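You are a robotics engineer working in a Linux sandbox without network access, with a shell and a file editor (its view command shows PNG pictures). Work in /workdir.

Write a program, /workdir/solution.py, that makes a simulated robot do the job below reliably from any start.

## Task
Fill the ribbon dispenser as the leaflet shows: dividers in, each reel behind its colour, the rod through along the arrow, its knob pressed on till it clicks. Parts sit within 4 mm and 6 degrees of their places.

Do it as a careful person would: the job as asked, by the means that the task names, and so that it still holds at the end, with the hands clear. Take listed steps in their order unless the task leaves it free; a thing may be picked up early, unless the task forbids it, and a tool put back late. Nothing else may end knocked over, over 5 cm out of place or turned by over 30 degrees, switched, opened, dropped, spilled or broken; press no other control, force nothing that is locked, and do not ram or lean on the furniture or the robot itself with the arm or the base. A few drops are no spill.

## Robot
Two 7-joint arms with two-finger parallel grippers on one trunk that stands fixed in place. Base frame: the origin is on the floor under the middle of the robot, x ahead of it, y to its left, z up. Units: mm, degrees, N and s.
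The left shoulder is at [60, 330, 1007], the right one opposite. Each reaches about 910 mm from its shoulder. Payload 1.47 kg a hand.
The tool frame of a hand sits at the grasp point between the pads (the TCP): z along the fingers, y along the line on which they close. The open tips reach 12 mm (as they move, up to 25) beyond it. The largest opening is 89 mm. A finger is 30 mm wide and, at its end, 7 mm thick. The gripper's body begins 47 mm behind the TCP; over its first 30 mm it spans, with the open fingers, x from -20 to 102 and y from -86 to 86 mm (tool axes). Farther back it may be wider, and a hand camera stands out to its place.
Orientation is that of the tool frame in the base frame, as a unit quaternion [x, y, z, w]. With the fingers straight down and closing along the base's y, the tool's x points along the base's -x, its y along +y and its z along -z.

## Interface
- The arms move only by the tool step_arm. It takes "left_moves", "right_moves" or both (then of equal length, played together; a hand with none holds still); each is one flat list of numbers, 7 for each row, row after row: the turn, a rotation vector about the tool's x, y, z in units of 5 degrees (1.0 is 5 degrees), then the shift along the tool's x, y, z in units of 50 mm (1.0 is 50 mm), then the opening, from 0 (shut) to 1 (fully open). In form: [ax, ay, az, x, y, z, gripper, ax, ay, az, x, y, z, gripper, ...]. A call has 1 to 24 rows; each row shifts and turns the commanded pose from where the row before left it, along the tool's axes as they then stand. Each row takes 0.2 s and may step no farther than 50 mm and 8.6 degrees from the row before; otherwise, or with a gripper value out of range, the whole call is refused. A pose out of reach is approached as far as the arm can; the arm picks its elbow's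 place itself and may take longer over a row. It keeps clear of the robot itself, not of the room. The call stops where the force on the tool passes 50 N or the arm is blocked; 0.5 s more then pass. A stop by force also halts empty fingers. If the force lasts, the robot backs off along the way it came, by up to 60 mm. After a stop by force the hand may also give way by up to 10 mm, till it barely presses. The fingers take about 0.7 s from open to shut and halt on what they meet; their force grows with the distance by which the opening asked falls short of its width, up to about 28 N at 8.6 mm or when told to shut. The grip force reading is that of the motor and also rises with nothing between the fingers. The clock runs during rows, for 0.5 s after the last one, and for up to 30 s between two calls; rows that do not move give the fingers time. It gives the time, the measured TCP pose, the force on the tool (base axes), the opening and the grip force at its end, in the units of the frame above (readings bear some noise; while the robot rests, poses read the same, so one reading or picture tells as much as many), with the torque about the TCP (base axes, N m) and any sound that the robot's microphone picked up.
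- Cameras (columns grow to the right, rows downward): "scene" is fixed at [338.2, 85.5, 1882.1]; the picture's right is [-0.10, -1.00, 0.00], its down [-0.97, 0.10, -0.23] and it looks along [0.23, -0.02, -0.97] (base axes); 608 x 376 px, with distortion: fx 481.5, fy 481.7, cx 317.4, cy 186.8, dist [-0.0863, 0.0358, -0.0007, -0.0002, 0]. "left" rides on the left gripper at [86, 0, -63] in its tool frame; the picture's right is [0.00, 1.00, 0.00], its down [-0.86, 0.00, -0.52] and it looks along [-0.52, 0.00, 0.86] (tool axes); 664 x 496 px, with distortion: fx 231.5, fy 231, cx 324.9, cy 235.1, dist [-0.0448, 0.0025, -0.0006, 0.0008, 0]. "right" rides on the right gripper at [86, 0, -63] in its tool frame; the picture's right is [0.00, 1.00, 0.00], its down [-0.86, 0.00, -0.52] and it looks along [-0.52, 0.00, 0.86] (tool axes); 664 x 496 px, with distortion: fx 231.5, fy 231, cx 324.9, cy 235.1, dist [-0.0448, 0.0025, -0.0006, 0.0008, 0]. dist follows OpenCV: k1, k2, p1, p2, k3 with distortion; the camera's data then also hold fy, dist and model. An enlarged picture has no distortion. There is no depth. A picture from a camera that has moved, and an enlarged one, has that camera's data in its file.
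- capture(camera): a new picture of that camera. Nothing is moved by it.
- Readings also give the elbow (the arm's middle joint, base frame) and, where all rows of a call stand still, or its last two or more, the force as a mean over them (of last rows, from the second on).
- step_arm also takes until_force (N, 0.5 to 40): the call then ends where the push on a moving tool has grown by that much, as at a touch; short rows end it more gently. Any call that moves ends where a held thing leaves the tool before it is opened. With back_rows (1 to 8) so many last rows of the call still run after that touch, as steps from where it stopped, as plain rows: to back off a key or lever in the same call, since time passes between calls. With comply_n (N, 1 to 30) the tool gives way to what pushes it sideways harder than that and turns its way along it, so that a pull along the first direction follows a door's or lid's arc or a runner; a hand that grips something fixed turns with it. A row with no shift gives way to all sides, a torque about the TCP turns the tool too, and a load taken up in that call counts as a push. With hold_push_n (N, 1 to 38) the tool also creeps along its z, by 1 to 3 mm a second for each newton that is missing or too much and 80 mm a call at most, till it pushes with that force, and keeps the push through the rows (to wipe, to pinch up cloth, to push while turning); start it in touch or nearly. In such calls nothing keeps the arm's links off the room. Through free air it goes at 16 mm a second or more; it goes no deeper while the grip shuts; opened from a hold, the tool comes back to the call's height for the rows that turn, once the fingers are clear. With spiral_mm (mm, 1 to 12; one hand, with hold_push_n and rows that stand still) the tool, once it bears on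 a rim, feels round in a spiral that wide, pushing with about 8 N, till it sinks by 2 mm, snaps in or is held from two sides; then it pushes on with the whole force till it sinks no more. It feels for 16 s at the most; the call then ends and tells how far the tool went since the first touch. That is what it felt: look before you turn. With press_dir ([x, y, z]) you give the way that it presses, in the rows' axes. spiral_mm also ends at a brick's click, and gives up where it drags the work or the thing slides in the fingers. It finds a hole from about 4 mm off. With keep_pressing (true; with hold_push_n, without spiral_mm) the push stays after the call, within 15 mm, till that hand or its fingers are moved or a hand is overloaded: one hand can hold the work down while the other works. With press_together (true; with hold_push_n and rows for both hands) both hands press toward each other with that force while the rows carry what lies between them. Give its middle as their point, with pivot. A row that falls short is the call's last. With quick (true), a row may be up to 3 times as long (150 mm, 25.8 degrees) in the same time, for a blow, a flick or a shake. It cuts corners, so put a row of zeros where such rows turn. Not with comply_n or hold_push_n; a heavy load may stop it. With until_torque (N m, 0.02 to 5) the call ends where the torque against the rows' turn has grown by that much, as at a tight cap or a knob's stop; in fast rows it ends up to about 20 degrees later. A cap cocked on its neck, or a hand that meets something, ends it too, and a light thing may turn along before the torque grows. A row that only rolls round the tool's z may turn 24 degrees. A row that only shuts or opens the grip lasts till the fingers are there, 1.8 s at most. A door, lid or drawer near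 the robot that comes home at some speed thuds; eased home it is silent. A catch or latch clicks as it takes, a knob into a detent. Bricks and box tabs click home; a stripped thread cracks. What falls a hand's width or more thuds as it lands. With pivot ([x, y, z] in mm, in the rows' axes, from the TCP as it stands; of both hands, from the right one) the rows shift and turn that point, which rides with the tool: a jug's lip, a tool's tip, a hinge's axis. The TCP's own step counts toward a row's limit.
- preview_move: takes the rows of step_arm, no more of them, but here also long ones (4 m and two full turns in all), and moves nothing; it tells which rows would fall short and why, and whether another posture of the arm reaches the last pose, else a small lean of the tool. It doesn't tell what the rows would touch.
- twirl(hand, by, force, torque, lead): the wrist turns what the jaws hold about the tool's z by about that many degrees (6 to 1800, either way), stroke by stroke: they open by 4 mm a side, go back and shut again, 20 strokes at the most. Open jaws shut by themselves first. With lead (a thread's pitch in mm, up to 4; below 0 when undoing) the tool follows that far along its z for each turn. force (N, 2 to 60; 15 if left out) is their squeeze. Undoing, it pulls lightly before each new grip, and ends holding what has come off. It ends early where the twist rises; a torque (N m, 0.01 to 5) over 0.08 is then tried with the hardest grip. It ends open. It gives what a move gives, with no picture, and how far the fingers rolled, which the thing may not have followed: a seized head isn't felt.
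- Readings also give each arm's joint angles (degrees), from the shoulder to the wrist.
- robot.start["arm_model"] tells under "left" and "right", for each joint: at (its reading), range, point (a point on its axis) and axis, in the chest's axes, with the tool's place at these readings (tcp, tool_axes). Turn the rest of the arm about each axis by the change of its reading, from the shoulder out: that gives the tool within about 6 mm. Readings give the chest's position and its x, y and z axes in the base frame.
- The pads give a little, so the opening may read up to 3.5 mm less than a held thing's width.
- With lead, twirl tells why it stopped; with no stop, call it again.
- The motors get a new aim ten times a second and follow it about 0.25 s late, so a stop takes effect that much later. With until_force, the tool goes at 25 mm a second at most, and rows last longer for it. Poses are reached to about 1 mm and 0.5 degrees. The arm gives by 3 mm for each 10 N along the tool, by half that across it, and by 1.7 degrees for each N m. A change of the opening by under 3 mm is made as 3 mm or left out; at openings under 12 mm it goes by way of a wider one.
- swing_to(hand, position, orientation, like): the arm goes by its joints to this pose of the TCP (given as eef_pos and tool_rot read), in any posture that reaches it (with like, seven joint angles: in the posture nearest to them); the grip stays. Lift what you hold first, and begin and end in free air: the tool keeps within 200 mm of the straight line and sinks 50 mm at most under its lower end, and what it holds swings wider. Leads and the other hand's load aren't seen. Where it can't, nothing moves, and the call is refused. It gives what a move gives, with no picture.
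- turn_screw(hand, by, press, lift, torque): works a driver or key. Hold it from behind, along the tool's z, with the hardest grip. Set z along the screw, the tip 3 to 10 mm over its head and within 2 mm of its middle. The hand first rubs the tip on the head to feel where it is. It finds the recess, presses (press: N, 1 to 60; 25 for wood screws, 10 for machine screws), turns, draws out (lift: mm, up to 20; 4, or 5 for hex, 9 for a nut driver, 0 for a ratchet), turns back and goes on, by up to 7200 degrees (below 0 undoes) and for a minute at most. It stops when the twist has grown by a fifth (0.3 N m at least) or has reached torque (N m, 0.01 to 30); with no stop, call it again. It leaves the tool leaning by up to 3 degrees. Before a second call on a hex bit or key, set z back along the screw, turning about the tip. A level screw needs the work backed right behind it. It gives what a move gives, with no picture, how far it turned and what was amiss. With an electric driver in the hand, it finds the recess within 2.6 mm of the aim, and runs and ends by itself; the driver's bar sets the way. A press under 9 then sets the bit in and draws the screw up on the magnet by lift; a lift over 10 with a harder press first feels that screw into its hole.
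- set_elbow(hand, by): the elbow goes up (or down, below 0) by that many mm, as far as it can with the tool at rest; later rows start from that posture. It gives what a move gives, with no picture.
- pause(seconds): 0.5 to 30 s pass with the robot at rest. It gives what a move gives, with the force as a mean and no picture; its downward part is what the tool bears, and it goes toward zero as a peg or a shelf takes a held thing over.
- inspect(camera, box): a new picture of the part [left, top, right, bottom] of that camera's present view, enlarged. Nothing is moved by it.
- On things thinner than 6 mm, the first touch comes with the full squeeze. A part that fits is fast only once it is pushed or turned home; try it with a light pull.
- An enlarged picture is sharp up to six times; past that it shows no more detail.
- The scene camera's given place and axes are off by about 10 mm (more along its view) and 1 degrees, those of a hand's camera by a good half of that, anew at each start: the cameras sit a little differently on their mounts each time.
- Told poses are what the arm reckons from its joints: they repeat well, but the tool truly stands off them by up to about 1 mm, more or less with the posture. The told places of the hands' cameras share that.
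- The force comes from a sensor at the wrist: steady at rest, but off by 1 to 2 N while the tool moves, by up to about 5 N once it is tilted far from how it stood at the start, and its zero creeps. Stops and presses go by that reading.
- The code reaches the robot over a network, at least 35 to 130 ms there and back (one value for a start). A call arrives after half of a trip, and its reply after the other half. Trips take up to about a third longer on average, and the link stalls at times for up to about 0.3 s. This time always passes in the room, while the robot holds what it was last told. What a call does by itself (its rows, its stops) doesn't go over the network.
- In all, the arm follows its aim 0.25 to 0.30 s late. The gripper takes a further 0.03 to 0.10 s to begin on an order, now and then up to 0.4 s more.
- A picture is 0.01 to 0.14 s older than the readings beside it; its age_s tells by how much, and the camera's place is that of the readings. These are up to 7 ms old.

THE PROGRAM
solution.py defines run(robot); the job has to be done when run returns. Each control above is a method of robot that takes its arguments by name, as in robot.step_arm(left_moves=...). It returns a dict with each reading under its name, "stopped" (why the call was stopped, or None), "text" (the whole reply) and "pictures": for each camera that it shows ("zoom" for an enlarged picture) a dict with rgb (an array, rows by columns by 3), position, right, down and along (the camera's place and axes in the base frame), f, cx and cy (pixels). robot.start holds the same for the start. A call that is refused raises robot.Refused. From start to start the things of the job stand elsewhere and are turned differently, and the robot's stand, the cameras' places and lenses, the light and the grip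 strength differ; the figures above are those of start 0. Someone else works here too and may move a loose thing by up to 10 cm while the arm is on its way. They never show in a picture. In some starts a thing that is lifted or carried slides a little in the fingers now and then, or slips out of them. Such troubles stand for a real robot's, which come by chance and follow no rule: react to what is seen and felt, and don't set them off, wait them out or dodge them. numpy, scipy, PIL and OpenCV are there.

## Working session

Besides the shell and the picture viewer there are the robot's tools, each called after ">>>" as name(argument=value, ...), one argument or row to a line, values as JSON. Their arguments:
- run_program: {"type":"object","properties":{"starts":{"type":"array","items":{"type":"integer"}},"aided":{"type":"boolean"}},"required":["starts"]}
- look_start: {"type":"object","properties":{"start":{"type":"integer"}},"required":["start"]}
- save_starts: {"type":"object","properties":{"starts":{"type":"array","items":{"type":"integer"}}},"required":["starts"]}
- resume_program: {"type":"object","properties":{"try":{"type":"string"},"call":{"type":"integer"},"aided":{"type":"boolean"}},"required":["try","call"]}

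Start 0 reads:
time_s: 0.0
left_eef_pos: [335.5, 620.8, 1030.7]
left_tool_rot: [0.0, 1.0, 0.0, 0.0]
left_ft_force: [0.0, 0.0, 0.0]
left_moment: [0.0, 0.0, 0.0]
left_gripper_width: 89.0
left_finger_force: 0.1
left_joint angles: [-50.7, -15.2, 3.7, 122.1, 1.0, 73.0, 132.6]
left_elbow: [45.8, 307.9, 1304.1]
right_eef_pos: [378.2, -100.3, 1094.6]
right_tool_rot: [-0.001, 1.0, 0.0, 0.002]
right_ft_force: [0.0, 0.0, 0.0]
right_moment: [0.0, 0.0, 0.0]
right_gripper_width: 89.0
right_finger_force: 0.1
right_joint angles: [53.8, -17.3, -14.9, 113.0, -4.6, 83.6, -140.0]
right_elbow: [48.1, -369.1, 1302.1]
chest position: [0.2, 0.2, 1006.9]
chest axes: [[1.0, 0.0004, 0.0], [-0.0004, 1.0, 0.0], [0.0, 0.0, 1.0]]
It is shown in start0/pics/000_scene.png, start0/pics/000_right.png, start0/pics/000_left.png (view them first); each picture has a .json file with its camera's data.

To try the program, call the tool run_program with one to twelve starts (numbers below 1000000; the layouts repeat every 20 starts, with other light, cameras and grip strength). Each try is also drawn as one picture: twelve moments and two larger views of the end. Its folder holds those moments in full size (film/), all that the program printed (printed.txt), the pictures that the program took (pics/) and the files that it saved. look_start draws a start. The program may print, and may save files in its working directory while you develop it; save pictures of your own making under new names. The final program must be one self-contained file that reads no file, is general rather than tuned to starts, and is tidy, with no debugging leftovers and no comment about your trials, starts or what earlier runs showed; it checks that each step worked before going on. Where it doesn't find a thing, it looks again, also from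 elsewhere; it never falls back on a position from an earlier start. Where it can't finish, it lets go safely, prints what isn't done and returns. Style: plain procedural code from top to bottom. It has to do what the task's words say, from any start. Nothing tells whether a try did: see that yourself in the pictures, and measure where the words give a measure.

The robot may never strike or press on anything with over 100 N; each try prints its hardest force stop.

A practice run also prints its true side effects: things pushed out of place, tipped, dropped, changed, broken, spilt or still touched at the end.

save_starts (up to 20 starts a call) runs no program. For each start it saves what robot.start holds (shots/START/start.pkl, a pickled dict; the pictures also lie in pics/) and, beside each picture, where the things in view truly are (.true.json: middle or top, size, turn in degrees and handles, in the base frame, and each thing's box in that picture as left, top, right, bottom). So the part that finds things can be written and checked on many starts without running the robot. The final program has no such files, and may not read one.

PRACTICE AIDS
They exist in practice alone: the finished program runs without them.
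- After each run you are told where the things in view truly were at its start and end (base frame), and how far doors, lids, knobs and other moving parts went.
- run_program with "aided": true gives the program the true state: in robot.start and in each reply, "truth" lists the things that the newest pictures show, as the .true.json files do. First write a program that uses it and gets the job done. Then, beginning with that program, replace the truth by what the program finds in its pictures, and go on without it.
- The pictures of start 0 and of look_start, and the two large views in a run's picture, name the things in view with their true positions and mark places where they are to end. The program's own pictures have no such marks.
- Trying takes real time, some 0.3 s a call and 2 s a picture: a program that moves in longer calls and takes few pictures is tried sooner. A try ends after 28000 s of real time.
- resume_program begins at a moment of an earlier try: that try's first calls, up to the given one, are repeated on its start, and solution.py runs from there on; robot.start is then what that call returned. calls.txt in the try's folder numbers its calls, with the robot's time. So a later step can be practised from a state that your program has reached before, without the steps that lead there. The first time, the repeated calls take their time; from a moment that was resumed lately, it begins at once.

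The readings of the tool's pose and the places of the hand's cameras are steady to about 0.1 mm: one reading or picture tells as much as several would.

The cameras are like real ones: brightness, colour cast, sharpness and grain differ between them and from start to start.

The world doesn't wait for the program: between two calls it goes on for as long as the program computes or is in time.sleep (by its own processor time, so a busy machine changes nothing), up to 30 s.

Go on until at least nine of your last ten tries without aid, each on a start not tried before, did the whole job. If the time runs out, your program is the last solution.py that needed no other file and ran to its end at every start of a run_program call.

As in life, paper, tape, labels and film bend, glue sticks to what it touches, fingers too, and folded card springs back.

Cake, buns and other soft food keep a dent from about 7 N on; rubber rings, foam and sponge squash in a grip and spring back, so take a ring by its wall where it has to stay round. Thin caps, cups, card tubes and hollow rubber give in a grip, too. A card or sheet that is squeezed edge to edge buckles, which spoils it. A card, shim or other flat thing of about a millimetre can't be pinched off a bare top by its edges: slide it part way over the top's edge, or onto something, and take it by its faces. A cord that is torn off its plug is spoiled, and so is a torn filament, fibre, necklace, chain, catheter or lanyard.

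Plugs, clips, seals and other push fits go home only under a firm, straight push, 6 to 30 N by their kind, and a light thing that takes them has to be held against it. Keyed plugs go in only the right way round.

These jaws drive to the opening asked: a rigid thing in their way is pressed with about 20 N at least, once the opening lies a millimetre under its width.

```bash
cd /workdir; ls -laR . | head -50; cat start0/pics/*.json; nproc; free -g; python3 -V
```

```text
.:
total 16
drwxr-xr-x  4 agent agent 4096 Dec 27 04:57 .
drwxr-xr-x 22 root  root  4096 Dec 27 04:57 ..
drwxr-xr-x  2 agent agent 4096 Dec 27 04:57 pics
drwxr-xr-x  3 agent agent 4096 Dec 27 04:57 start0

./pics:
total 8
drwxr-xr-x 2 agent agent 4096 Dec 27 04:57 .
drwxr-xr-x 4 agent agent 4096 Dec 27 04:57 ..

./start0:
total 12
drwxr-xr-x 3 agent agent 4096 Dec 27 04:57 .
drwxr-xr-x 4 agent agent 4096 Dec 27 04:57 ..
drwxr-xr-x 2 agent agent 4096 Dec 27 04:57 pics

./start0/pics:
total 1212
drwxr-xr-x 2 agent agent   4096 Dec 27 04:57 .
drwxr-xr-x 3 agent agent   4096 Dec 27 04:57 ..
-rw-r--r-- 1 agent agent    269 Jan  1  1970 000_left.json
-rw-r--r-- 1 agent agent 453649 Jan  1  1970 000_left.png
-rw-r--r-- 1 agent agent    273 Jan  1  1970 000_right.json
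-rw-r--r-- 1 agent agent 405243 Jan  1  1970 000_right.png
-rw-r--r-- 1 agent agent    276 Jan  1  1970 000_scene.json
-rw-r--r-- 1 agent agent 358573 Jan  1  1970 000_scene.png
{"position": [248.7, 620.7, 1094.0], "right": [-0.0012, 1.0, 0.0004], "down": [0.856, 0.0009, 0.5169], "along": [0.5169, 0.001, -0.856], "f": 231.5, "cx": 324.9, "cy": 235.1, "fy": 231.0, "dist": [-0.0448, 0.0025, -0.0006, 0.0008, 0], "model": "radial", "age_s": 0.051}{"position": [292.4, -100.4, 1158.4], "right": [-0.0024, 1.0, -0.0003], "down": [0.8546, 0.0023, 0.5193], "along": [0.5193, 0.001, -0.8546], "f": 231.5, "cx": 324.9, "cy": 235.1, "fy": 231.0, "dist": [-0.0448, 0.0025, -0.0006, 0.0008, 0], "model": "radial", "age_s": 0.047}{"position": [338.2, 85.5, 1882.1], "right": [-0.0992, -0.9951, 0.0], "down": [-0.9673, 0.0964, -0.2344], "along": [0.2332, -0.0233, -0.9721], "f": 481.5, "cx": 317.4, "cy": 186.8, "fy": 481.7, "dist": [-0.0863, 0.0358, -0.0007, -0.0002, 0], "model": "radial", "age_s": 0.024}2
               total        used        free      shared  buff/cache   available
Mem:               3           0           3           0           0           3
Swap:              0           0           0
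Python 3.13.15
```

View /workdir/start0/pics/000_scene.png

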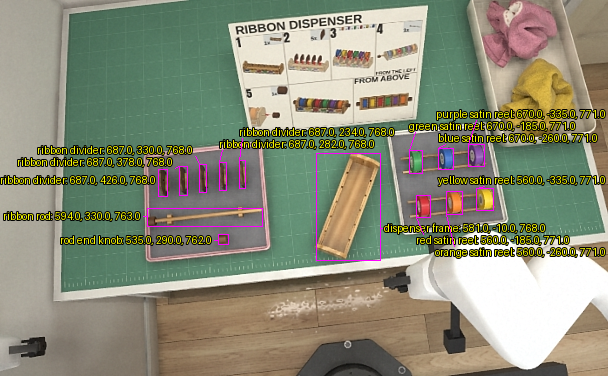

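View /workdir/start0/pics/000_right.png

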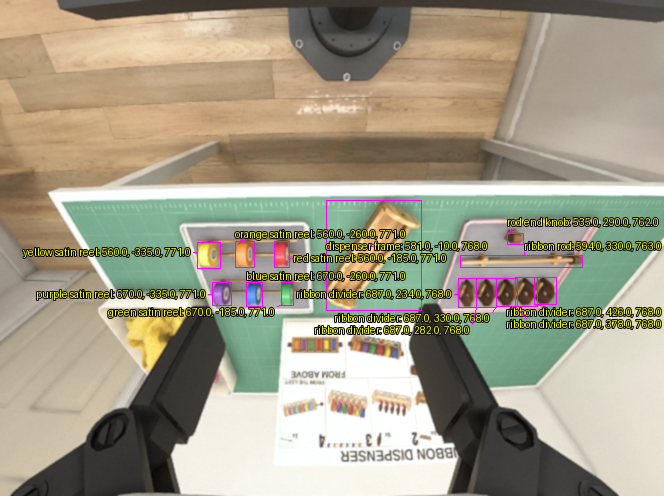

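View /workdir/start0/pics/000_left.png

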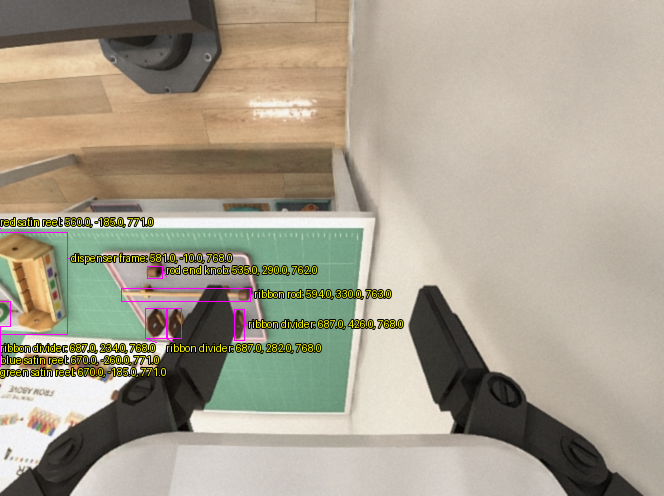

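>>> save_starts(
  starts=[0,1,2,3,4,5,6,7,8,9,10,11,12,13,14,15,16,17,18,19],
)

```text
shots/0: start.pkl, pics/000_scene.true.json, pics/000_right.true.json, pics/000_left.true.json
shots/1: start.pkl, pics/000_scene.true.json, pics/000_right.true.json, pics/000_left.true.json
shots/2: start.pkl, pics/000_scene.true.json, pics/000_right.true.json, pics/000_left.true.json
shots/3: start.pkl, pics/000_scene.true.json, pics/000_right.true.json, pics/000_left.true.json
shots/4: start.pkl, pics/000_scene.true.json, pics/000_right.true.json, pics/000_left.true.json
shots/5: start.pkl, pics/000_scene.true.json, pics/000_right.true.json, pics/000_left.true.json
shots/6: start.pkl, pics/000_scene.true.json, pics/000_right.true.json, pics/000_left.true.json
shots/7: start.pkl, pics/000_scene.true.json, pics/000_right.true.json, pics/000_left.true.json
shots/8: start.pkl, pics/000_scene.true.json, pics/000_right.true.json, pics/000_left.true.json
shots/9: start.pkl, pics/000_scene.true.json, pics/000_right.true.json, pics/000_left.true.json
shots/10: start.pkl, pics/000_scene.true.json, pics/000_right.true.json, pics/000_left.true.json
shots/11: start.pkl, pics/000_scene.true.json, pics/000_right.true.json, pics/000_left.true.json
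shots/12: start.pkl, pics/000_scene.true.json, pics/000_right.true.json, pics/000_left.true.json
shots/13: start.pkl, pics/000_scene.true.json, pics/000_right.true.json, pics/000_left.true.json
shots/14: start.pkl, pics/000_scene.true.json, pics/000_right.true.json, pics/000_left.true.json
shots/15: start.pkl, pics/000_scene.true.json, pics/000_right.true.json, pics/000_left.true.json
shots/16: start.pkl, pics/000_scene.true.json, pics/000_right.true.json, pics/000_left.true.json
shots/17: start.pkl, pics/000_scene.true.json, pics/000_right.true.json, pics/000_left.true.json
shots/18: start.pkl, pics/000_scene.true.json, pics/000_right.true.json, pics/000_left.true.json
shots/19: start.pkl, pics/000_scene.true.json, pics/000_right.true.json, pics/000_left.true.json
```

```bash
cd /workdir; ls shots/0 shots/0/pics; cat shots/0/pics/000_scene.true.json; echo; python3 -c "
import pickle
d=pickle.load(open('shots/0/start.pkl','rb'))
for k,v in d.items():
    if k=='pictures':
        for c,p in v.items(): print(c,{a:(b if a!='rgb' else b.shape) for a,b in p.items()})
    else: print(k,repr(v))
"; pip list 2>/dev/null
```

```text
shots/0:
pics
start.pkl

shots/0/pics:
000_left.json
000_left.png
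000_left.true.json
000_right.json
000_right.png
000_right.true.json
000_scene.json
000_scene.png
000_scene.true.json
{"time_s": 0.0, "things": [{"name": "dispenser frame", "centre": [581.0, -10.0, 768.0], "size": [240.0, 74.0, 56.0], "yaw": 153.0, "tilt": 0, "foot_top_z": [740.0, 796.0], "box": [316, 153, 380, 260]}, {"name": "ribbon divider", "centre": [687.0, 426.0, 768.0], "size": [4.0, 62.0, 46.0], "yaw": -90.0, "tilt": 0, "foot_top_z": [745.0, 791.0], "box": [158, 169, 167, 196]}, {"name": "ribbon divider", "centre": [687.0, 378.0, 768.0], "size": [4.0, 62.0, 46.0], "yaw": -90.0, "tilt": 0, "foot_top_z": [745.0, 791.0], "box": [179, 166, 187, 195]}, {"name": "ribbon divider", "centre": [687.0, 330.0, 768.0], "size": [4.0, 62.0, 46.0], "yaw": -90.0, "tilt": 0, "foot_top_z": [745.0, 791.0], "box": [199, 164, 206, 192]}, {"name": "ribbon divider", "centre": [687.0, 282.0, 768.0], "size": [4.0, 62.0, 46.0], "yaw": -90.0, "tilt": 0, "foot_top_z": [745.0, 791.0], "box": [219, 162, 226, 190]}, {"name": "ribbon divider", "centre": [687.0, 234.0, 768.0], "size": [4.0, 62.0, 46.0], "yaw": -90.0, "tilt": 0, "foot_top_z": [745.0, 791.0], "box": [239, 160, 245, 188]}, {"name": "blue satin reel", "centre": [670.0, -260.0, 771.0], "size": [52.0, 52.0, 20.0], "yaw": -180.0, "tilt": 90, "foot_top_z": [745.0, 797.0], "box": [438, 148, 453, 169]}, {"name": "yellow satin reel", "centre": [560.0, -335.0, 771.0], "size": [52.0, 52.0, 20.0], "yaw": -180.0, "tilt": 90, "foot_top_z": [745.0, 797.0], "box": [476, 188, 493, 210]}, {"name": "red satin reel", "centre": [560.0, -185.0, 771.0], "size": [52.0, 52.0, 20.0], "yaw": -180.0, "tilt": 90, "foot_top_z": [745.0, 797.0], "box": [416, 195, 430, 217]}, {"name": "green satin reel", "centre": [670.0, -185.0, 771.0], "size": [52.0, 52.0, 20.0],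 "yaw": -180.0, "tilt": 90, "foot_top_z": [745.0, 797.0], "box": [409, 150, 422, 173]}, {"name": "purple satin reel", "centre": [670.0, -335.0, 771.0], "size": [52.0, 52.0, 20.0], "yaw": -180.0, "tilt": 90, "foot_top_z": [745.0, 797.0], "box": [468, 144, 484, 166]}, {"name": "orange satin reel", "centre": [560.0, -260.0, 771.0], "size": [52.0, 52.0, 20.0], "yaw": -180.0, "tilt": 90, "foot_top_z": [745.0, 797.0], "box": [446, 191, 462, 214]}, {"name": "ribbon rod", "centre": [594.0, 330.0, 763.0], "size": [22.0, 22.0, 273.0], "yaw": 0.0, "tilt": 90, "foot_top_z": [749.0, 776.0], "box": [147, 208, 262, 226]}, {"name": "rod end knob", "centre": [535.0, 290.0, 762.0], "size": [22.0, 22.0, 19.0], "yaw": -82.0, "tilt": 90, "foot_top_z": [751.0, 773.0], "box": [218, 234, 228, 244]}]}
stopped None
text 'time_s: 0.0\nleft_eef_pos: [335.5, 620.8, 1030.7]\nleft_tool_rot: [0.0, 1.0, 0.0, 0.0]\nleft_ft_force: [0.0, 0.0, 0.0]\nleft_moment: [0.0, 0.0, 0.0]\nleft_gripper_width: 89.0\nleft_finger_force: 0.1\nleft_joint angles: [-50.7, -15.2, 3.7, 122.1, 1.0, 73.0, 132.6]\nleft_elbow: [45.8, 307.9, 1304.1]\nright_eef_pos: [378.2, -100.3, 1094.6]\nright_tool_rot: [-0.001, 1.0, 0.0, 0.002]\nright_ft_force: [0.0, 0.0, 0.0]\nright_moment: [0.0, 0.0, 0.0]\nright_gripper_width: 89.0\nright_finger_force: 0.1\nright_joint angles: [53.8, -17.3, -14.9, 113.0, -4.6, 83.6, -140.0]\nright_elbow: [48.1, -369.1, 1302.1]\nchest position: [0.2, 0.2, 1006.9]\nchest axes: [[1.0, 0.0004, 0.0], [-0.0004, 1.0, 0.0], [0.0, 0.0, 1.0]]'
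time_s 0.0
left_eef_pos [335.5, 620.8, 1030.7]
left_tool_rot [0.0, 1.0, 0.0, 0.0]
left_ft_force [0.0, 0.0, 0.0]
left_moment [0.0, 0.0, 0.0]
left_gripper_width 89.0
left_finger_force 0.1
left_joint angles [-50.7, -15.2, 3.7, 122.1, 1.0, 73.0, 132.6]
left_elbow [45.8, 307.9, 1304.1]
right_eef_pos [378.2, -100.3, 1094.6]
right_tool_rot [-0.001, 1.0, 0.0, 0.002]
right_ft_force [0.0, 0.0, 0.0]
right_moment [0.0, 0.0, 0.0]
right_gripper_width 89.0
right_finger_force 0.1
right_joint angles [53.8, -17.3, -14.9, 113.0, -4.6, 83.6, -140.0]
right_elbow [48.1, -369.1, 1302.1]
chest position [0.2, 0.2, 1006.9]
chest axes [[1.0, 0.0004, 0.0], [-0.0004, 1.0, 0.0], [0.0, 0.0, 1.0]]
scene {'position': array([ 338.2,   85.5, 1882.1]), 'right': array([-0.0992, -0.9951,  0.    ]), 'down': array([-0.9673,  0.0964, -0.2344]), 'along': array([ 0.2332, -0.0233, -0.9721]), 'f': 481.5, 'cx': 317.4, 'cy': 186.8, 'fy': 481.7, 'dist': array([-0.0863,  0.0358, -0.0007, -0.0002,  0.    ]), 'model': 'radial', 'age_s': 0.024, 'rgb': (376, 608, 3)}
right {'position': array([ 292.4, -100.4, 1158.4]), 'right': array([-2.4e-03,  1.0e+00, -3.0e-04]), 'down': array([0.8546, 0.0023, 0.5193]), 'along': array([ 0.5193,  0.001 , -0.8546]), 'f': 231.5, 'cx': 324.9, 'cy': 235.1, 'fy': 231.0, 'dist': array([-0.0448,  0.0025, -0.0006,  0.0008,  0.    ]), 'model': 'radial', 'age_s': 0.047, 'rgb': (496, 664, 3)}
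left {'position': array([ 248.7,  620.7, 1094. ]), 'right': array([-1.2e-03,  1.0e+00,  4.0e-04]), 'down': array([0.856 , 0.0009, 0.5169]), 'along': array([ 0.5169,  0.001 , -0.856 ]), 'f': 231.5, 'cx': 324.9, 'cy': 235.1, 'fy': 231.0, 'dist': array([-0.0448,  0.0025, -0.0006,  0.0008,  0.    ]), 'model': 'radial', 'age_s': 0.051, 'rgb': (496, 664, 3)}
arm_model {'left': {'at': [-50.66, -15.15, 3.7, 122.11, 1.01, 73.0, 132.6], 'range': [[-175.0, 175.0], [-116.0, 118.0], [-175.0, 175.0], [-3.0, 181.0], [-175.0, 175.0], [-95.0, 178.0], [-175.0, 175.0]], 'point': [[60.0, 330.0, 0.0], [60.0, 330.0, 0.0], [11.5, 270.8, 282.8], [46.1, 307.7, 296.5], [284.2, 564.5, 270.5], [284.2, 564.5, 270.5], [335.7, 620.5, 173.6]], 'axis': [[0.0, 0.0, -1.0], [-0.7734, 0.6339, 0.0], [0.1657, 0.2022, -0.9652], [-0.7323, 0.6807, 0.0169], [-0.6475, -0.7038, 0.2922], [-0.7359, 0.677, 0.0001], [-0.0001, -0.0002, 1.0]], 'slides': [False, False, False, False, False, False, False], 'tcp': [335.7, 620.5, 23.8], 'tool_axes': [[-1.0, 0.0003, -0.0001], [0.0003, 1.0, 0.0002], [0.0001, 0.0002, -1.0]]}, 'right': {'at': [53.8, -17.29, -14.91, 113.03, -4.55, 83.62, -140.04], 'range': [[-175.0, 175.0], [-116.0, 118.0], [-175.0, 175.0], [-3.0, 181.0], [-175.0, 175.0], [-95.0, 178.0], [-175.0, 175.0]], 'point': [[60.0, -330.0, 0.0], [60.0, -330.0, 0.0], [8.6, -400.3, 279.8], [48.1, -369.2, 294.8], [319.1, -149.4, 334.3], [319.1, -149.4, 334.3], [377.6, -100.6, 237.4]], 'axis': [[0.0, 0.0, 1.0], [-0.8069, 0.5906, 0.0], [-0.1756, -0.2399, 0.9548], [-0.6347, 0.769, 0.0765], [0.7613, 0.6392, -0.1092], [-0.6432, 0.7657, -0.0024], [0.003, -0.0006, -1.0]], 'slides': [False, False, False, False, False, False, False], 'tcp': [378.0, -100.7, 87.6], 'tool_axes': [[-1.0, -0.0013, -0.003], [-0.0013, 1.0, -0.0006], [0.003, -0.0006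, -1.0]]}}
```

```bash
cd /workdir; mkdir -p my; python3 -c "
import pickle, numpy as np, cv2
ims=[pickle.load(open(f'shots/{i}/start.pkl','rb'))['pictures']['scene']['rgb'] for i in range(20)]
for k in range(0,20,6):
    s=ims[k:k+6]
    while len(s)<6: s.append(np.zeros_like(ims[0]))
    s=[cv2.resize(a,(608,376)) for a in s]
    m=np.vstack([np.hstack(s[j:j+2]) for j in (0,2,4)])
    cv2.imwrite(f'my/scenes{k}.png',m[...,::-1])
print([a.shape for a in ims])
"
```

```text
[(376, 608, 3), (376, 608, 3), (376, 608, 3), (376, 608, 3), (376, 608, 3), (376, 608, 3), (376, 608, 3), (376, 608, 3), (376, 608, 3), (376, 608, 3), (376, 608, 3), (376, 608, 3), (376, 608, 3), (376, 608, 3), (376, 608, 3), (376, 608, 3), (376, 608, 3), (376, 608, 3), (376, 608, 3), (376, 608, 3)]
```

View /workdir/my/scenes0.png

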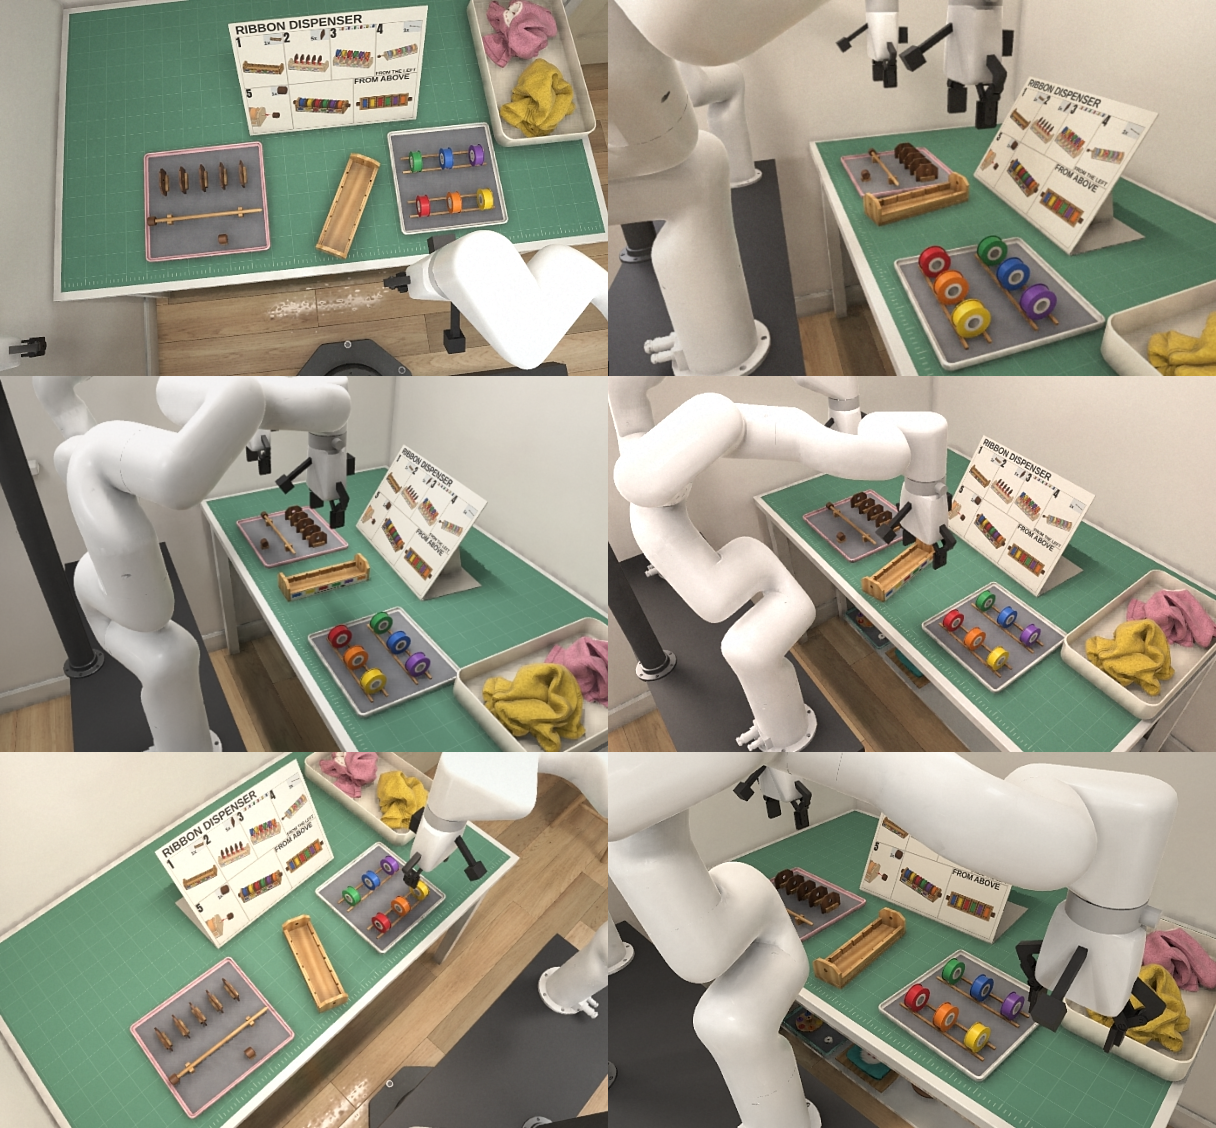

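View /workdir/my/scenes6.png

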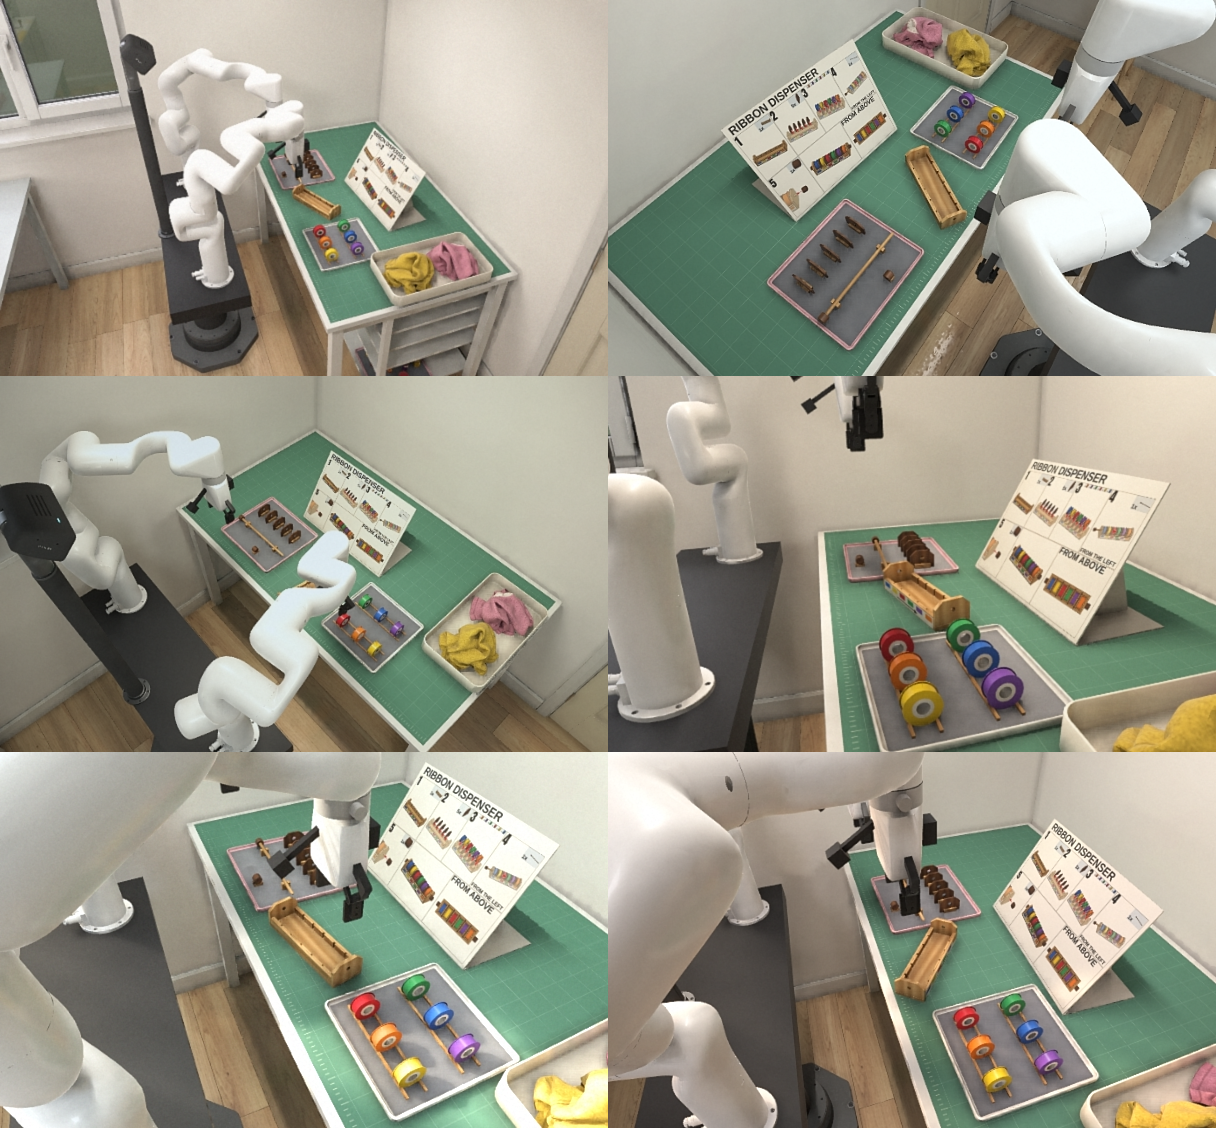

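View /workdir/my/scenes12.png

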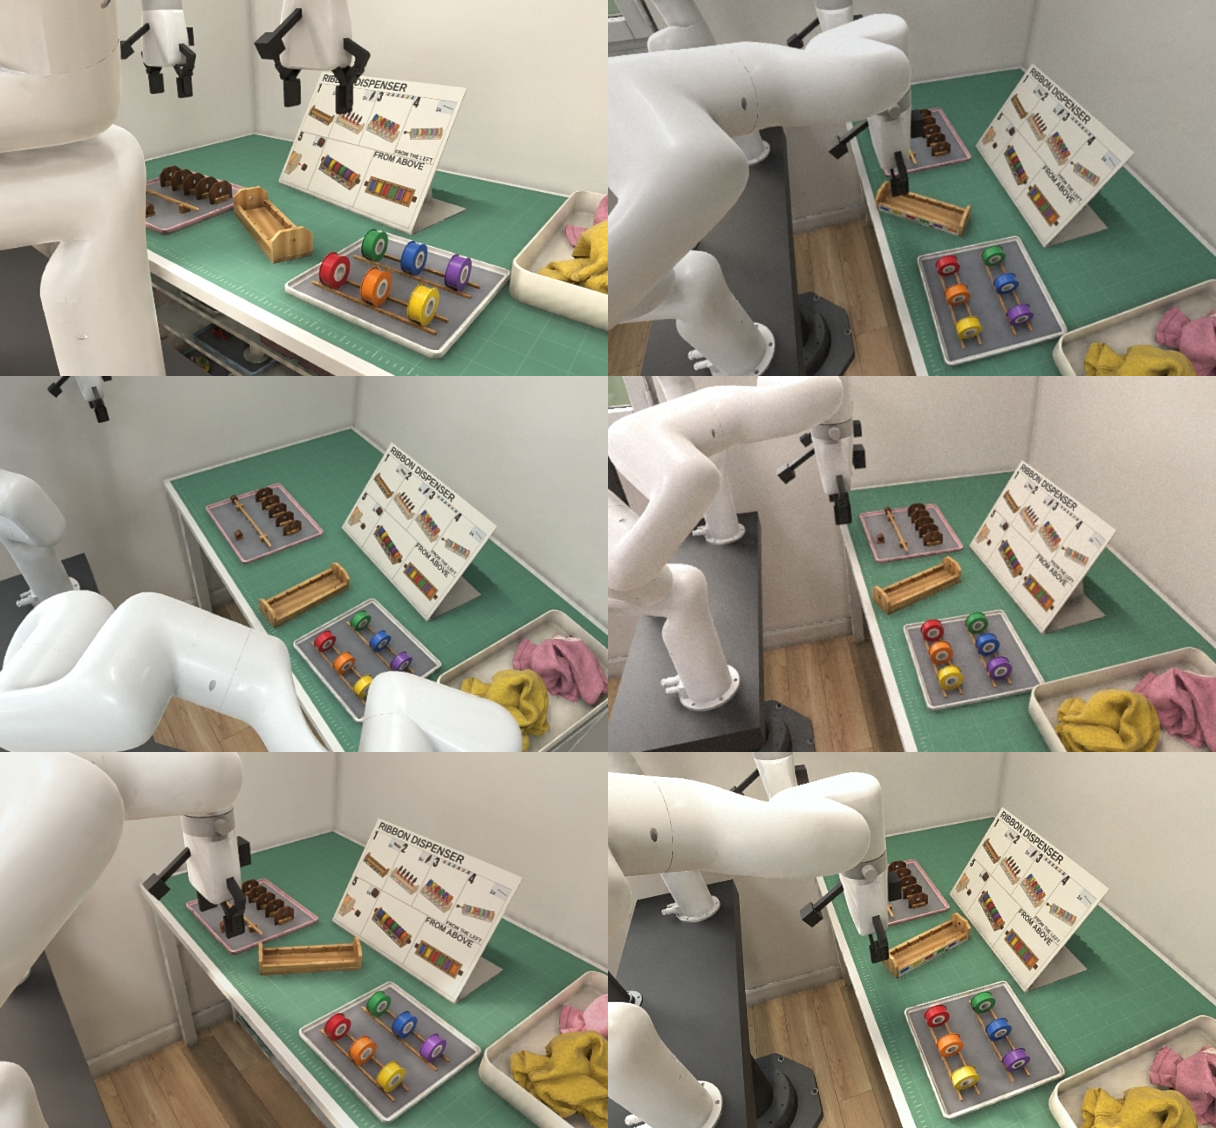

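```bash
cd /workdir; python3 -c "
import json,pickle
for i in range(20):
    t=json.load(open(f'shots/{i}/pics/000_scene.true.json'))['things']
    d=pickle.load(open(f'shots/{i}/start.pkl','rb'))
    print('---',i,'L',d['left_eef_pos'],'R',d['right_eef_pos'],'chest',d['chest position'],d['chest axes'][0], 'cam',d['scene']['position'] if 'scene' in d else '')
    for n in ['dispenser frame','ribbon rod','rod end knob']:
        for x in t:
            if x['name']==n: print('  ',n,x['centre'],x['size'],x['yaw'],x['tilt'],x['foot_top_z'])
    dv=[x for x in t if 'divider' in x['name']]
    print('   div',len(dv),dv[0]['size'],[(x['centre'][:2],x['yaw']) for x in dv][::2])
    rl=[x for x in t if 'reel' in x['name']]
    print('   reel',len(rl),rl[0]['size'],[(x['name'].split()[0],int(x['centre'][0]),int(x['centre'][1]),x['yaw']) for x in rl])
    print('   other',[x['name'] for x in t if not any(k in x['name'] for k in ['reel','divider','frame','rod'])])
" | sed 's/\.0\b//g'
```

```text
--- 0 L [335.5, 620.8, 1030.7] R [378.2, -100.3, 1094.6] chest [0.2, 0.2, 1006.9] [1, 0.0004, 0] cam 
   dispenser frame [581, -10, 768] [240, 74, 56] 153 0 [740, 796]
   ribbon rod [594, 330, 763] [22, 22, 273] 0 90 [749, 776]
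   rod end knob [535, 290, 762] [22, 22, 19] -82 90 [751, 773]
   div 5 [4, 62, 46] [([687, 426], -90), ([687, 330], -90), ([687, 234], -90)]
   reel 6 [52, 52, 20] [('blue', 670, -260, -180), ('yellow', 560, -335, -180), ('red', 560, -185, -180), ('green', 670, -185, -180), ('purple', 670, -335, -180), ('orange', 560, -260, -180)]
   other []
--- 1 L [435, 155.5, 1012.5] R [453.4, -266.1, 1026.5] chest [0.1, 0.2, 1007.2] [1, 0.0004, 0] cam 
   dispenser frame [464, 3, 768] [240, 74, 56] -168 0 [740, 796]
   ribbon rod [444, 230, 763] [22, 22, 273] 0 90 [749, 776]
   rod end knob [385, 190, 762] [22, 22, 19] -82 90 [751, 773]
   div 5 [4, 62, 46] [([537, 326], -90), ([537, 230], -90), ([537, 134], -90)]
   reel 7 [52, 52, 20] [('blue', 507, -342, 178), ('yellow', 394, -413, 178), ('red', 399, -263, 178), ('green', 509, -267, 178), ('purple', 504, -417, 178), ('orange', 397, -338, 178), ('white', 467, -341, -92)]
   other ['pink parts tray']
--- 2 L [409.4, 215.9, 1049.7] R [453.2, -94, 1045.2] chest [-0.1, 0, 1006.9] [1, 0, 0] cam 
   dispenser frame [521, 53, 768] [240, 74, 56] -1 0 [740, 796]
   ribbon rod [494, 330, 763] [22, 22, 273] 0 90 [749, 776]
   rod end knob [435, 290, 762] [22, 22, 19] -82 90 [751, 773]
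   div 5 [4, 62, 46] [([587, 426], -90), ([587, 330], -90), ([587, 234], -90)]
   reel 7 [52, 52, 20] [('blue', 557, -260, -180), ('yellow', 447, -335, -180), ('red', 447, -185, -180), ('green', 557, -185, -180), ('purple', 557, -335, -180), ('orange', 447, -260, -180), ('white', 517, -260, -90)]
   other ['pink parts tray']
--- 3 L [509.9, 92.5, 1024.5] R [428.8, -317.3, 1015.6] chest [0.1, 0.1, 1007.1] [1, 0.0004, 0] cam 
   dispenser frame [538, -88, 768] [240, 74, 56] 14 0 [740, 796]
   ribbon rod [544, 180, 763] [22, 22, 273] 0 90 [749, 776]
   rod end knob [485, 140, 762] [22, 22, 19] -82 90 [751, 773]
   div 5 [4, 62, 46] [([637, 276], -90), ([637, 180], -90), ([637, 84], -90)]
   reel 7 [52, 52, 20] [('blue', 620, -410, -180), ('yellow', 510, -485, -180), ('red', 510, -335, -180), ('green', 620, -335, -180), ('purple', 620, -485, -180), ('orange', 510, -410, -180), ('white', 580, -410, -90)]
   other ['pink parts tray']
--- 4 L [298.3, 651.8, 1024.6] R [443.5, -132.3, 1061.3] chest [0.2, 0.1, 1007] [1, 0, 0] cam 
   dispenser frame [541, 82, 768] [240, 74, 56] -20 0 [740, 796]
   ribbon rod [539, 379, 763] [22, 22, 273] -3 90 [749, 776]
   rod end knob [477, 342, 762] [22, 22, 19] -85 90 [751, 773]
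   div 5 [4, 62, 46] [([636, 470], -93), ([631, 374], -93), ([626, 278], -93)]
   reel 7 [52, 52, 20] [('blue', 611, -196, 180), ('yellow', 500, -270, 180), ('red', 502, -120, 180), ('green', 612, -121, 180), ('purple', 610, -271, 180), ('orange', 501, -195, 180), ('white', 571, -195, -90)]
   other []
--- 5 L [454.5, 87.7, 1022.4] R [298.7, -652.4, 1015.5] chest [0, 0, 1007.1] [1, 0.0004, 0] cam 
   dispenser frame [461, -109, 768] [240, 74, 56] -173 0 [740, 796]
   ribbon rod [444, 180, 763] [22, 22, 273] 0 90 [749, 776]
   rod end knob [385, 140, 762] [22, 22, 19] -82 90 [751, 773]
   div 5 [4, 62, 46] [([537, 276], -90), ([537, 180], -90), ([537, 84], -90)]
   reel 6 [52, 52, 20] [('blue', 510, -401, 176), ('yellow', 395, -468, 176), ('red', 405, -318, 176), ('green', 515, -326, 176), ('purple', 505, -475, 176), ('orange', 400, -393, 176)]
   other ['pink parts tray', 'ribbon dispenser leaflet']
--- 6 L [436.6, 154, 1039.5] R [436.2, -155.3, 1054.4] chest [0, 0.1, 1007] [1, 0.0004, 0] cam 
   dispenser frame [566, -27, 768] [240, 74, 56] 117 0 [740, 796]
   ribbon rod [544, 280, 763] [22, 22, 273] 0 90 [749, 776]
   rod end knob [485, 240, 762] [22, 22, 19] -82 90 [751, 773]
   div 5 [4, 62, 46] [([637, 376], -90), ([637, 280], -90), ([637, 184], -90)]
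   reel 7 [52, 52, 20] [('blue', 620, -310, -180), ('yellow', 510, -385, -180), ('red', 510, -235, -180), ('green', 620, -235, -180), ('purple', 620, -385, -180), ('orange', 510, -310, -180), ('white', 580, -310, -90)]
   other ['pink parts tray']
--- 7 L [383.4, 76.8, 1069.1] R [403.5, -227.2, 1094.9] chest [0.1, 0.1, 1007.1] [1, 0.0004, 0] cam 
   dispenser frame [638, -136, 768] [240, 74, 56] -31 0 [740, 796]
   ribbon rod [644, 180, 763] [22, 22, 273] 0 90 [749, 776]
   rod end knob [585, 140, 762] [22, 22, 19] -82 90 [751, 773]
   div 5 [4, 62, 46] [([737, 276], -90), ([737, 180], -90), ([737, 84], -90)]
   reel 6 [52, 52, 20] [('blue', 732, -396, -179), ('yellow', 624, -473, -179), ('red', 620, -323, -179), ('green', 730, -321, -179), ('purple', 734, -471, -179), ('orange', 622, -398, -179)]
   other []
--- 8 L [424.9, 183.2, 1060.7] R [476.8, -287.9, 1013.7] chest [-0, -0.1, 1007.1] [1, 0.0004, 0] cam 
   dispenser frame [574, -89, 768] [240, 74, 56] -10 0 [740, 796]
   ribbon rod [594, 230, 763] [22, 22, 273] 0 90 [749, 776]
   rod end knob [535, 190, 762] [22, 22, 19] -82 90 [751, 773]
   div 5 [4, 62, 46] [([687, 326], -90), ([687, 230], -90), ([687, 134], -90)]
   reel 7 [52, 52, 20] [('blue', 674, -339, -180), ('yellow', 564, -414, -180), ('red', 564, -264, -180), ('green', 674, -264, -180), ('purple', 674, -414, -180), ('orange', 564, -339, -180), ('white', 634, -339, -90)]
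   other ['pink parts tray']
--- 9 L [386.8, 64.4, 1053.5] R [376.3, -269.3, 1093.5] chest [0.1, -0.1, 1007.3] [1, 0.0004, 0] cam 
   dispenser frame [488, -119, 768] [240, 74, 56] -76 0 [740, 796]
   ribbon rod [444, 181, 763] [22, 22, 273] -1 90 [749, 776]
   rod end knob [384, 143, 762] [22, 22, 19] -83 90 [751, 773]
   div 5 [4, 62, 46] [([539, 276], -91), ([537, 180], -91), ([535, 84], -91)]
   reel 7 [52, 52, 20] [('blue', 508, -399, -178), ('yellow', 400, -477, -178), ('red', 396, -327, -178), ('green', 506, -324, -178), ('purple', 510, -474, -178), ('orange', 398, -402, -178), ('white', 468, -400, -88)]
   other ['pink parts tray']
--- 10 L [353.6, 169.7, 1094.8] R [448.1, -115, 990.4] chest [0.2, 0, 1007] [1, 0, 0] cam 
   dispenser frame [467, 32, 768] [240, 74, 56] 102 0 [740, 796]
   ribbon rod [490, 335, 763] [22, 22, 273] -1 90 [749, 776]
   rod end knob [431, 296, 762] [22, 22, 19] -83 90 [751, 773]
   div 5 [4, 62, 46] [([585, 430], -91), ([583, 334], -91), ([582, 238], -91)]
   reel 7 [52, 52, 20] [('blue', 589, -254, 180), ('yellow', 479, -329, 180), ('red', 479, -179, 180), ('green', 589, -179, 180), ('purple', 589, -329, 180), ('orange', 479, -254, 180), ('white', 549, -254, -90)]
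   other ['pink parts tray']
--- 11 L [420.7, 192.4, 1011.8] R [417.2, -201.2, 1081.2] chest [0.2, 0.1, 1007.1] [1, 0.0004, 0] cam 
   dispenser frame [509, -53, 768] [240, 74, 56] 50 0 [740, 796]
   ribbon rod [544, 230, 763] [22, 22, 273] 0 90 [749, 776]
   rod end knob [485, 190, 762] [22, 22, 19] -82 90 [751, 773]
   div 5 [4, 62, 46] [([637, 326], -90), ([637, 230], -90), ([637, 134], -90)]
   reel 7 [52, 52, 20] [('blue', 634, -337, 180), ('yellow', 524, -412, 180), ('red', 525, -262, 180), ('green', 635, -262, 180), ('purple', 634, -412, 180), ('orange', 524, -337, 180), ('white', 594, -337, -90)]
   other ['pink parts tray']
--- 12 L [449.6, 110.8, 1003.8] R [433.5, -283.9, 1019] chest [-0.1, -0.1, 1007.1] [1, 0.0004, 0] cam 
   dispenser frame [490, -114, 768] [240, 74, 56] 65 0 [740, 796]
   ribbon rod [443, 182, 763] [22, 22, 273] 0 90 [749, 776]
   rod end knob [384, 142, 762] [22, 22, 19] -81 90 [751, 773]
   div 5 [4, 62, 46] [([535, 279], -90), ([535, 183], -90), ([536, 87], -90)]
   reel 7 [52, 52, 20] [('blue', 520, -410, -180), ('yellow', 410, -485, -180), ('red', 410, -335, -180), ('green', 520, -335, -180), ('purple', 520, -485, -180), ('orange', 410, -410, -180), ('white', 480, -410, -90)]
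   other ['pink parts tray']
--- 13 L [381.8, 88.4, 1083.8] R [420.2, -193.9, 1011.2] chest [0.1, 0.1, 1006.8] [1, 0.0004, 0] cam 
   dispenser frame [513, -79, 768] [240, 74, 56] -40 0 [740, 796]
   ribbon rod [544, 230, 763] [22, 22, 273] 0 90 [749, 776]
   rod end knob [485, 190, 762] [22, 22, 19] -82 90 [751, 773]
   div 5 [4, 62, 46] [([637, 326], -90), ([637, 230], -90), ([637, 134], -90)]
   reel 7 [52, 52, 20] [('blue', 616, -354, 176), ('yellow', 501, -421, 176), ('red', 511, -272, 176), ('green', 621, -279, 176), ('purple', 611, -429, 176), ('orange', 506, -347, 176), ('white', 576, -351, -94)]
   other ['pink parts tray']
--- 14 L [335, 620.9, 1078.9] R [459.3, -657.9, 1019.5] chest [0, 0, 1007.1] [1, 0.0004, 0] cam 
   dispenser frame [638, -15, 768] [240, 74, 56] -175 0 [740, 796]
   ribbon rod [644, 330, 763] [22, 22, 273] 0 90 [749, 776]
   rod end knob [585, 290, 762] [22, 22, 19] -82 90 [751, 773]
   div 5 [4, 62, 46] [([737, 426], -90), ([737, 330], -90), ([737, 234], -90)]
   reel 6 [52, 52, 20] [('blue', 716, -243, -175), ('yellow', 612, -327, -175), ('red', 600, -177, -175), ('green', 709, -168, -175), ('purple', 722, -318, -175), ('orange', 606, -252, -175)]
   other []
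--- 15 L [440.8, 141.1, 1011.7] R [384.6, -257.7, 1094.4] chest [0.1, -0.1, 1007] [1, 0.0004, 0] cam 
   dispenser frame [582, -122, 768] [240, 74, 56] -160 0 [740, 796]
   ribbon rod [594, 180, 763] [22, 22, 273] 0 90 [749, 776]
   rod end knob [535, 140, 762] [22, 22, 19] -82 90 [751, 773]
   div 5 [4, 62, 46] [([687, 276], -90), ([687, 180], -90), ([687, 84], -90)]
   reel 7 [52, 52, 20] [('blue', 671, -393, 178), ('yellow', 558, -463, 178), ('red', 564, -314, 178), ('green', 674, -318, 178), ('purple', 668, -468, 178), ('orange', 561, -388, 178), ('white', 631, -391, -92)]
   other ['pink parts tray']
--- 16 L [285.8, 518.7, 1027.8] R [431.9, -166, 1031.5] chest [0.1, -0.1, 1006.8] [1, 0.0004, 0] cam 
   dispenser frame [691, -50, 768] [240, 74, 56] 150 0 [740, 796]
   ribbon rod [644, 230, 763] [22, 22, 273] 0 90 [749, 776]
   rod end knob [585, 190, 762] [22, 22, 19] -82 90 [751, 773]
   div 5 [4, 62, 46] [([737, 326], -90), ([737, 230], -90), ([737, 134], -90)]
   reel 7 [52, 52, 20] [('blue', 706, -353, -180), ('yellow', 597, -429, -180), ('red', 596, -279, -180), ('green', 706, -278, -180), ('purple', 707, -428, -180), ('orange', 596, -354, -180), ('white', 666, -353, -90)]
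   other []
--- 17 L [385.4, 72.3, 1070.5] R [467.2, -251.6, 984.9] chest [-0, 0.3, 1006.8] [1, 0.0004, 0] cam 
   dispenser frame [640, -93, 768] [240, 74, 56] 14 0 [740, 796]
   ribbon rod [594, 180, 763] [22, 22, 273] 0 90 [749, 776]
   rod end knob [535, 140, 762] [22, 22, 19] -82 90 [751, 773]
   div 5 [4, 62, 46] [([687, 276], -90), ([687, 180], -90), ([687, 84], -90)]
   reel 7 [52, 52, 20] [('blue', 679, -396, 177), ('yellow', 565, -466, 177), ('red', 573, -316, 177), ('green', 683, -321, 177), ('purple', 675, -471, 177), ('orange', 569, -391, 177), ('white', 639, -394, -93)]
   other ['pink parts tray']
--- 18 L [413.5, 337.5, 1032.1] R [489.4, -89.5, 1043.4] chest [0, -0.1, 1007] [1, 0.0004, 0] cam 
   dispenser frame [464, 58, 768] [240, 74, 56] 29 0 [740, 796]
   ribbon rod [444, 380, 763] [22, 22, 273] 0 90 [749, 776]
   rod end knob [385, 340, 762] [22, 22, 19] -82 90 [751, 773]
   div 5 [4, 62, 46] [([537, 476], -90), ([537, 380], -90), ([537, 284], -90)]
   reel 7 [52, 52, 20] [('blue', 523, -198, -179), ('yellow', 414, -275, -179), ('red', 412, -125, -179), ('green', 522, -123, -179), ('purple', 524, -273, -179), ('orange', 413, -200, -179), ('white', 483, -199, -89)]
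   other ['pink parts tray']
--- 19 L [419.3, 196.6, 1078] R [446.4, -121.8, 998.2] chest [-0.2, -0, 1006.8] [1, 0, 0] cam 
   dispenser frame [518, 16, 768] [240, 74, 56] 34 0 [740, 796]
   ribbon rod [494, 330, 763] [22, 22, 273] 0 90 [749, 776]
   rod end knob [435, 290, 762] [22, 22, 19] -82 90 [751, 773]
   div 5 [4, 62, 46] [([587, 426], -90), ([587, 330], -90), ([587, 234], -90)]
   reel 7 [52, 52, 20] [('blue', 570, -260, -180), ('yellow', 460, -335, -180), ('red', 460, -185, 180), ('green', 570, -185, 180), ('purple', 570, -335, -180), ('orange', 460, -260, 180), ('white', 530, -260, -90)]
   other ['pink parts tray']
```

```bash
cd /workdir; cat > solution.py <<'EOF'
import numpy as np, cv2
def run(robot):
    print(robot.start['truth'] if 'truth' in robot.start else None)
    for box in ([220,0,440,140],[225,20,335,90],[325,10,435,80],[235,70,345,140],[325,60,435,130],[300,145,400,265],[135,135,280,265],[380,120,515,240]):
        r=robot.inspect(camera='scene',box=box)
        p=r['pictures']['zoom']
        print(p['rgb'].shape,{k:v for k,v in p.items() if k!='rgb'})
    print(r.keys()); print(r['text'])
EOF
```

```text
(no output)
```

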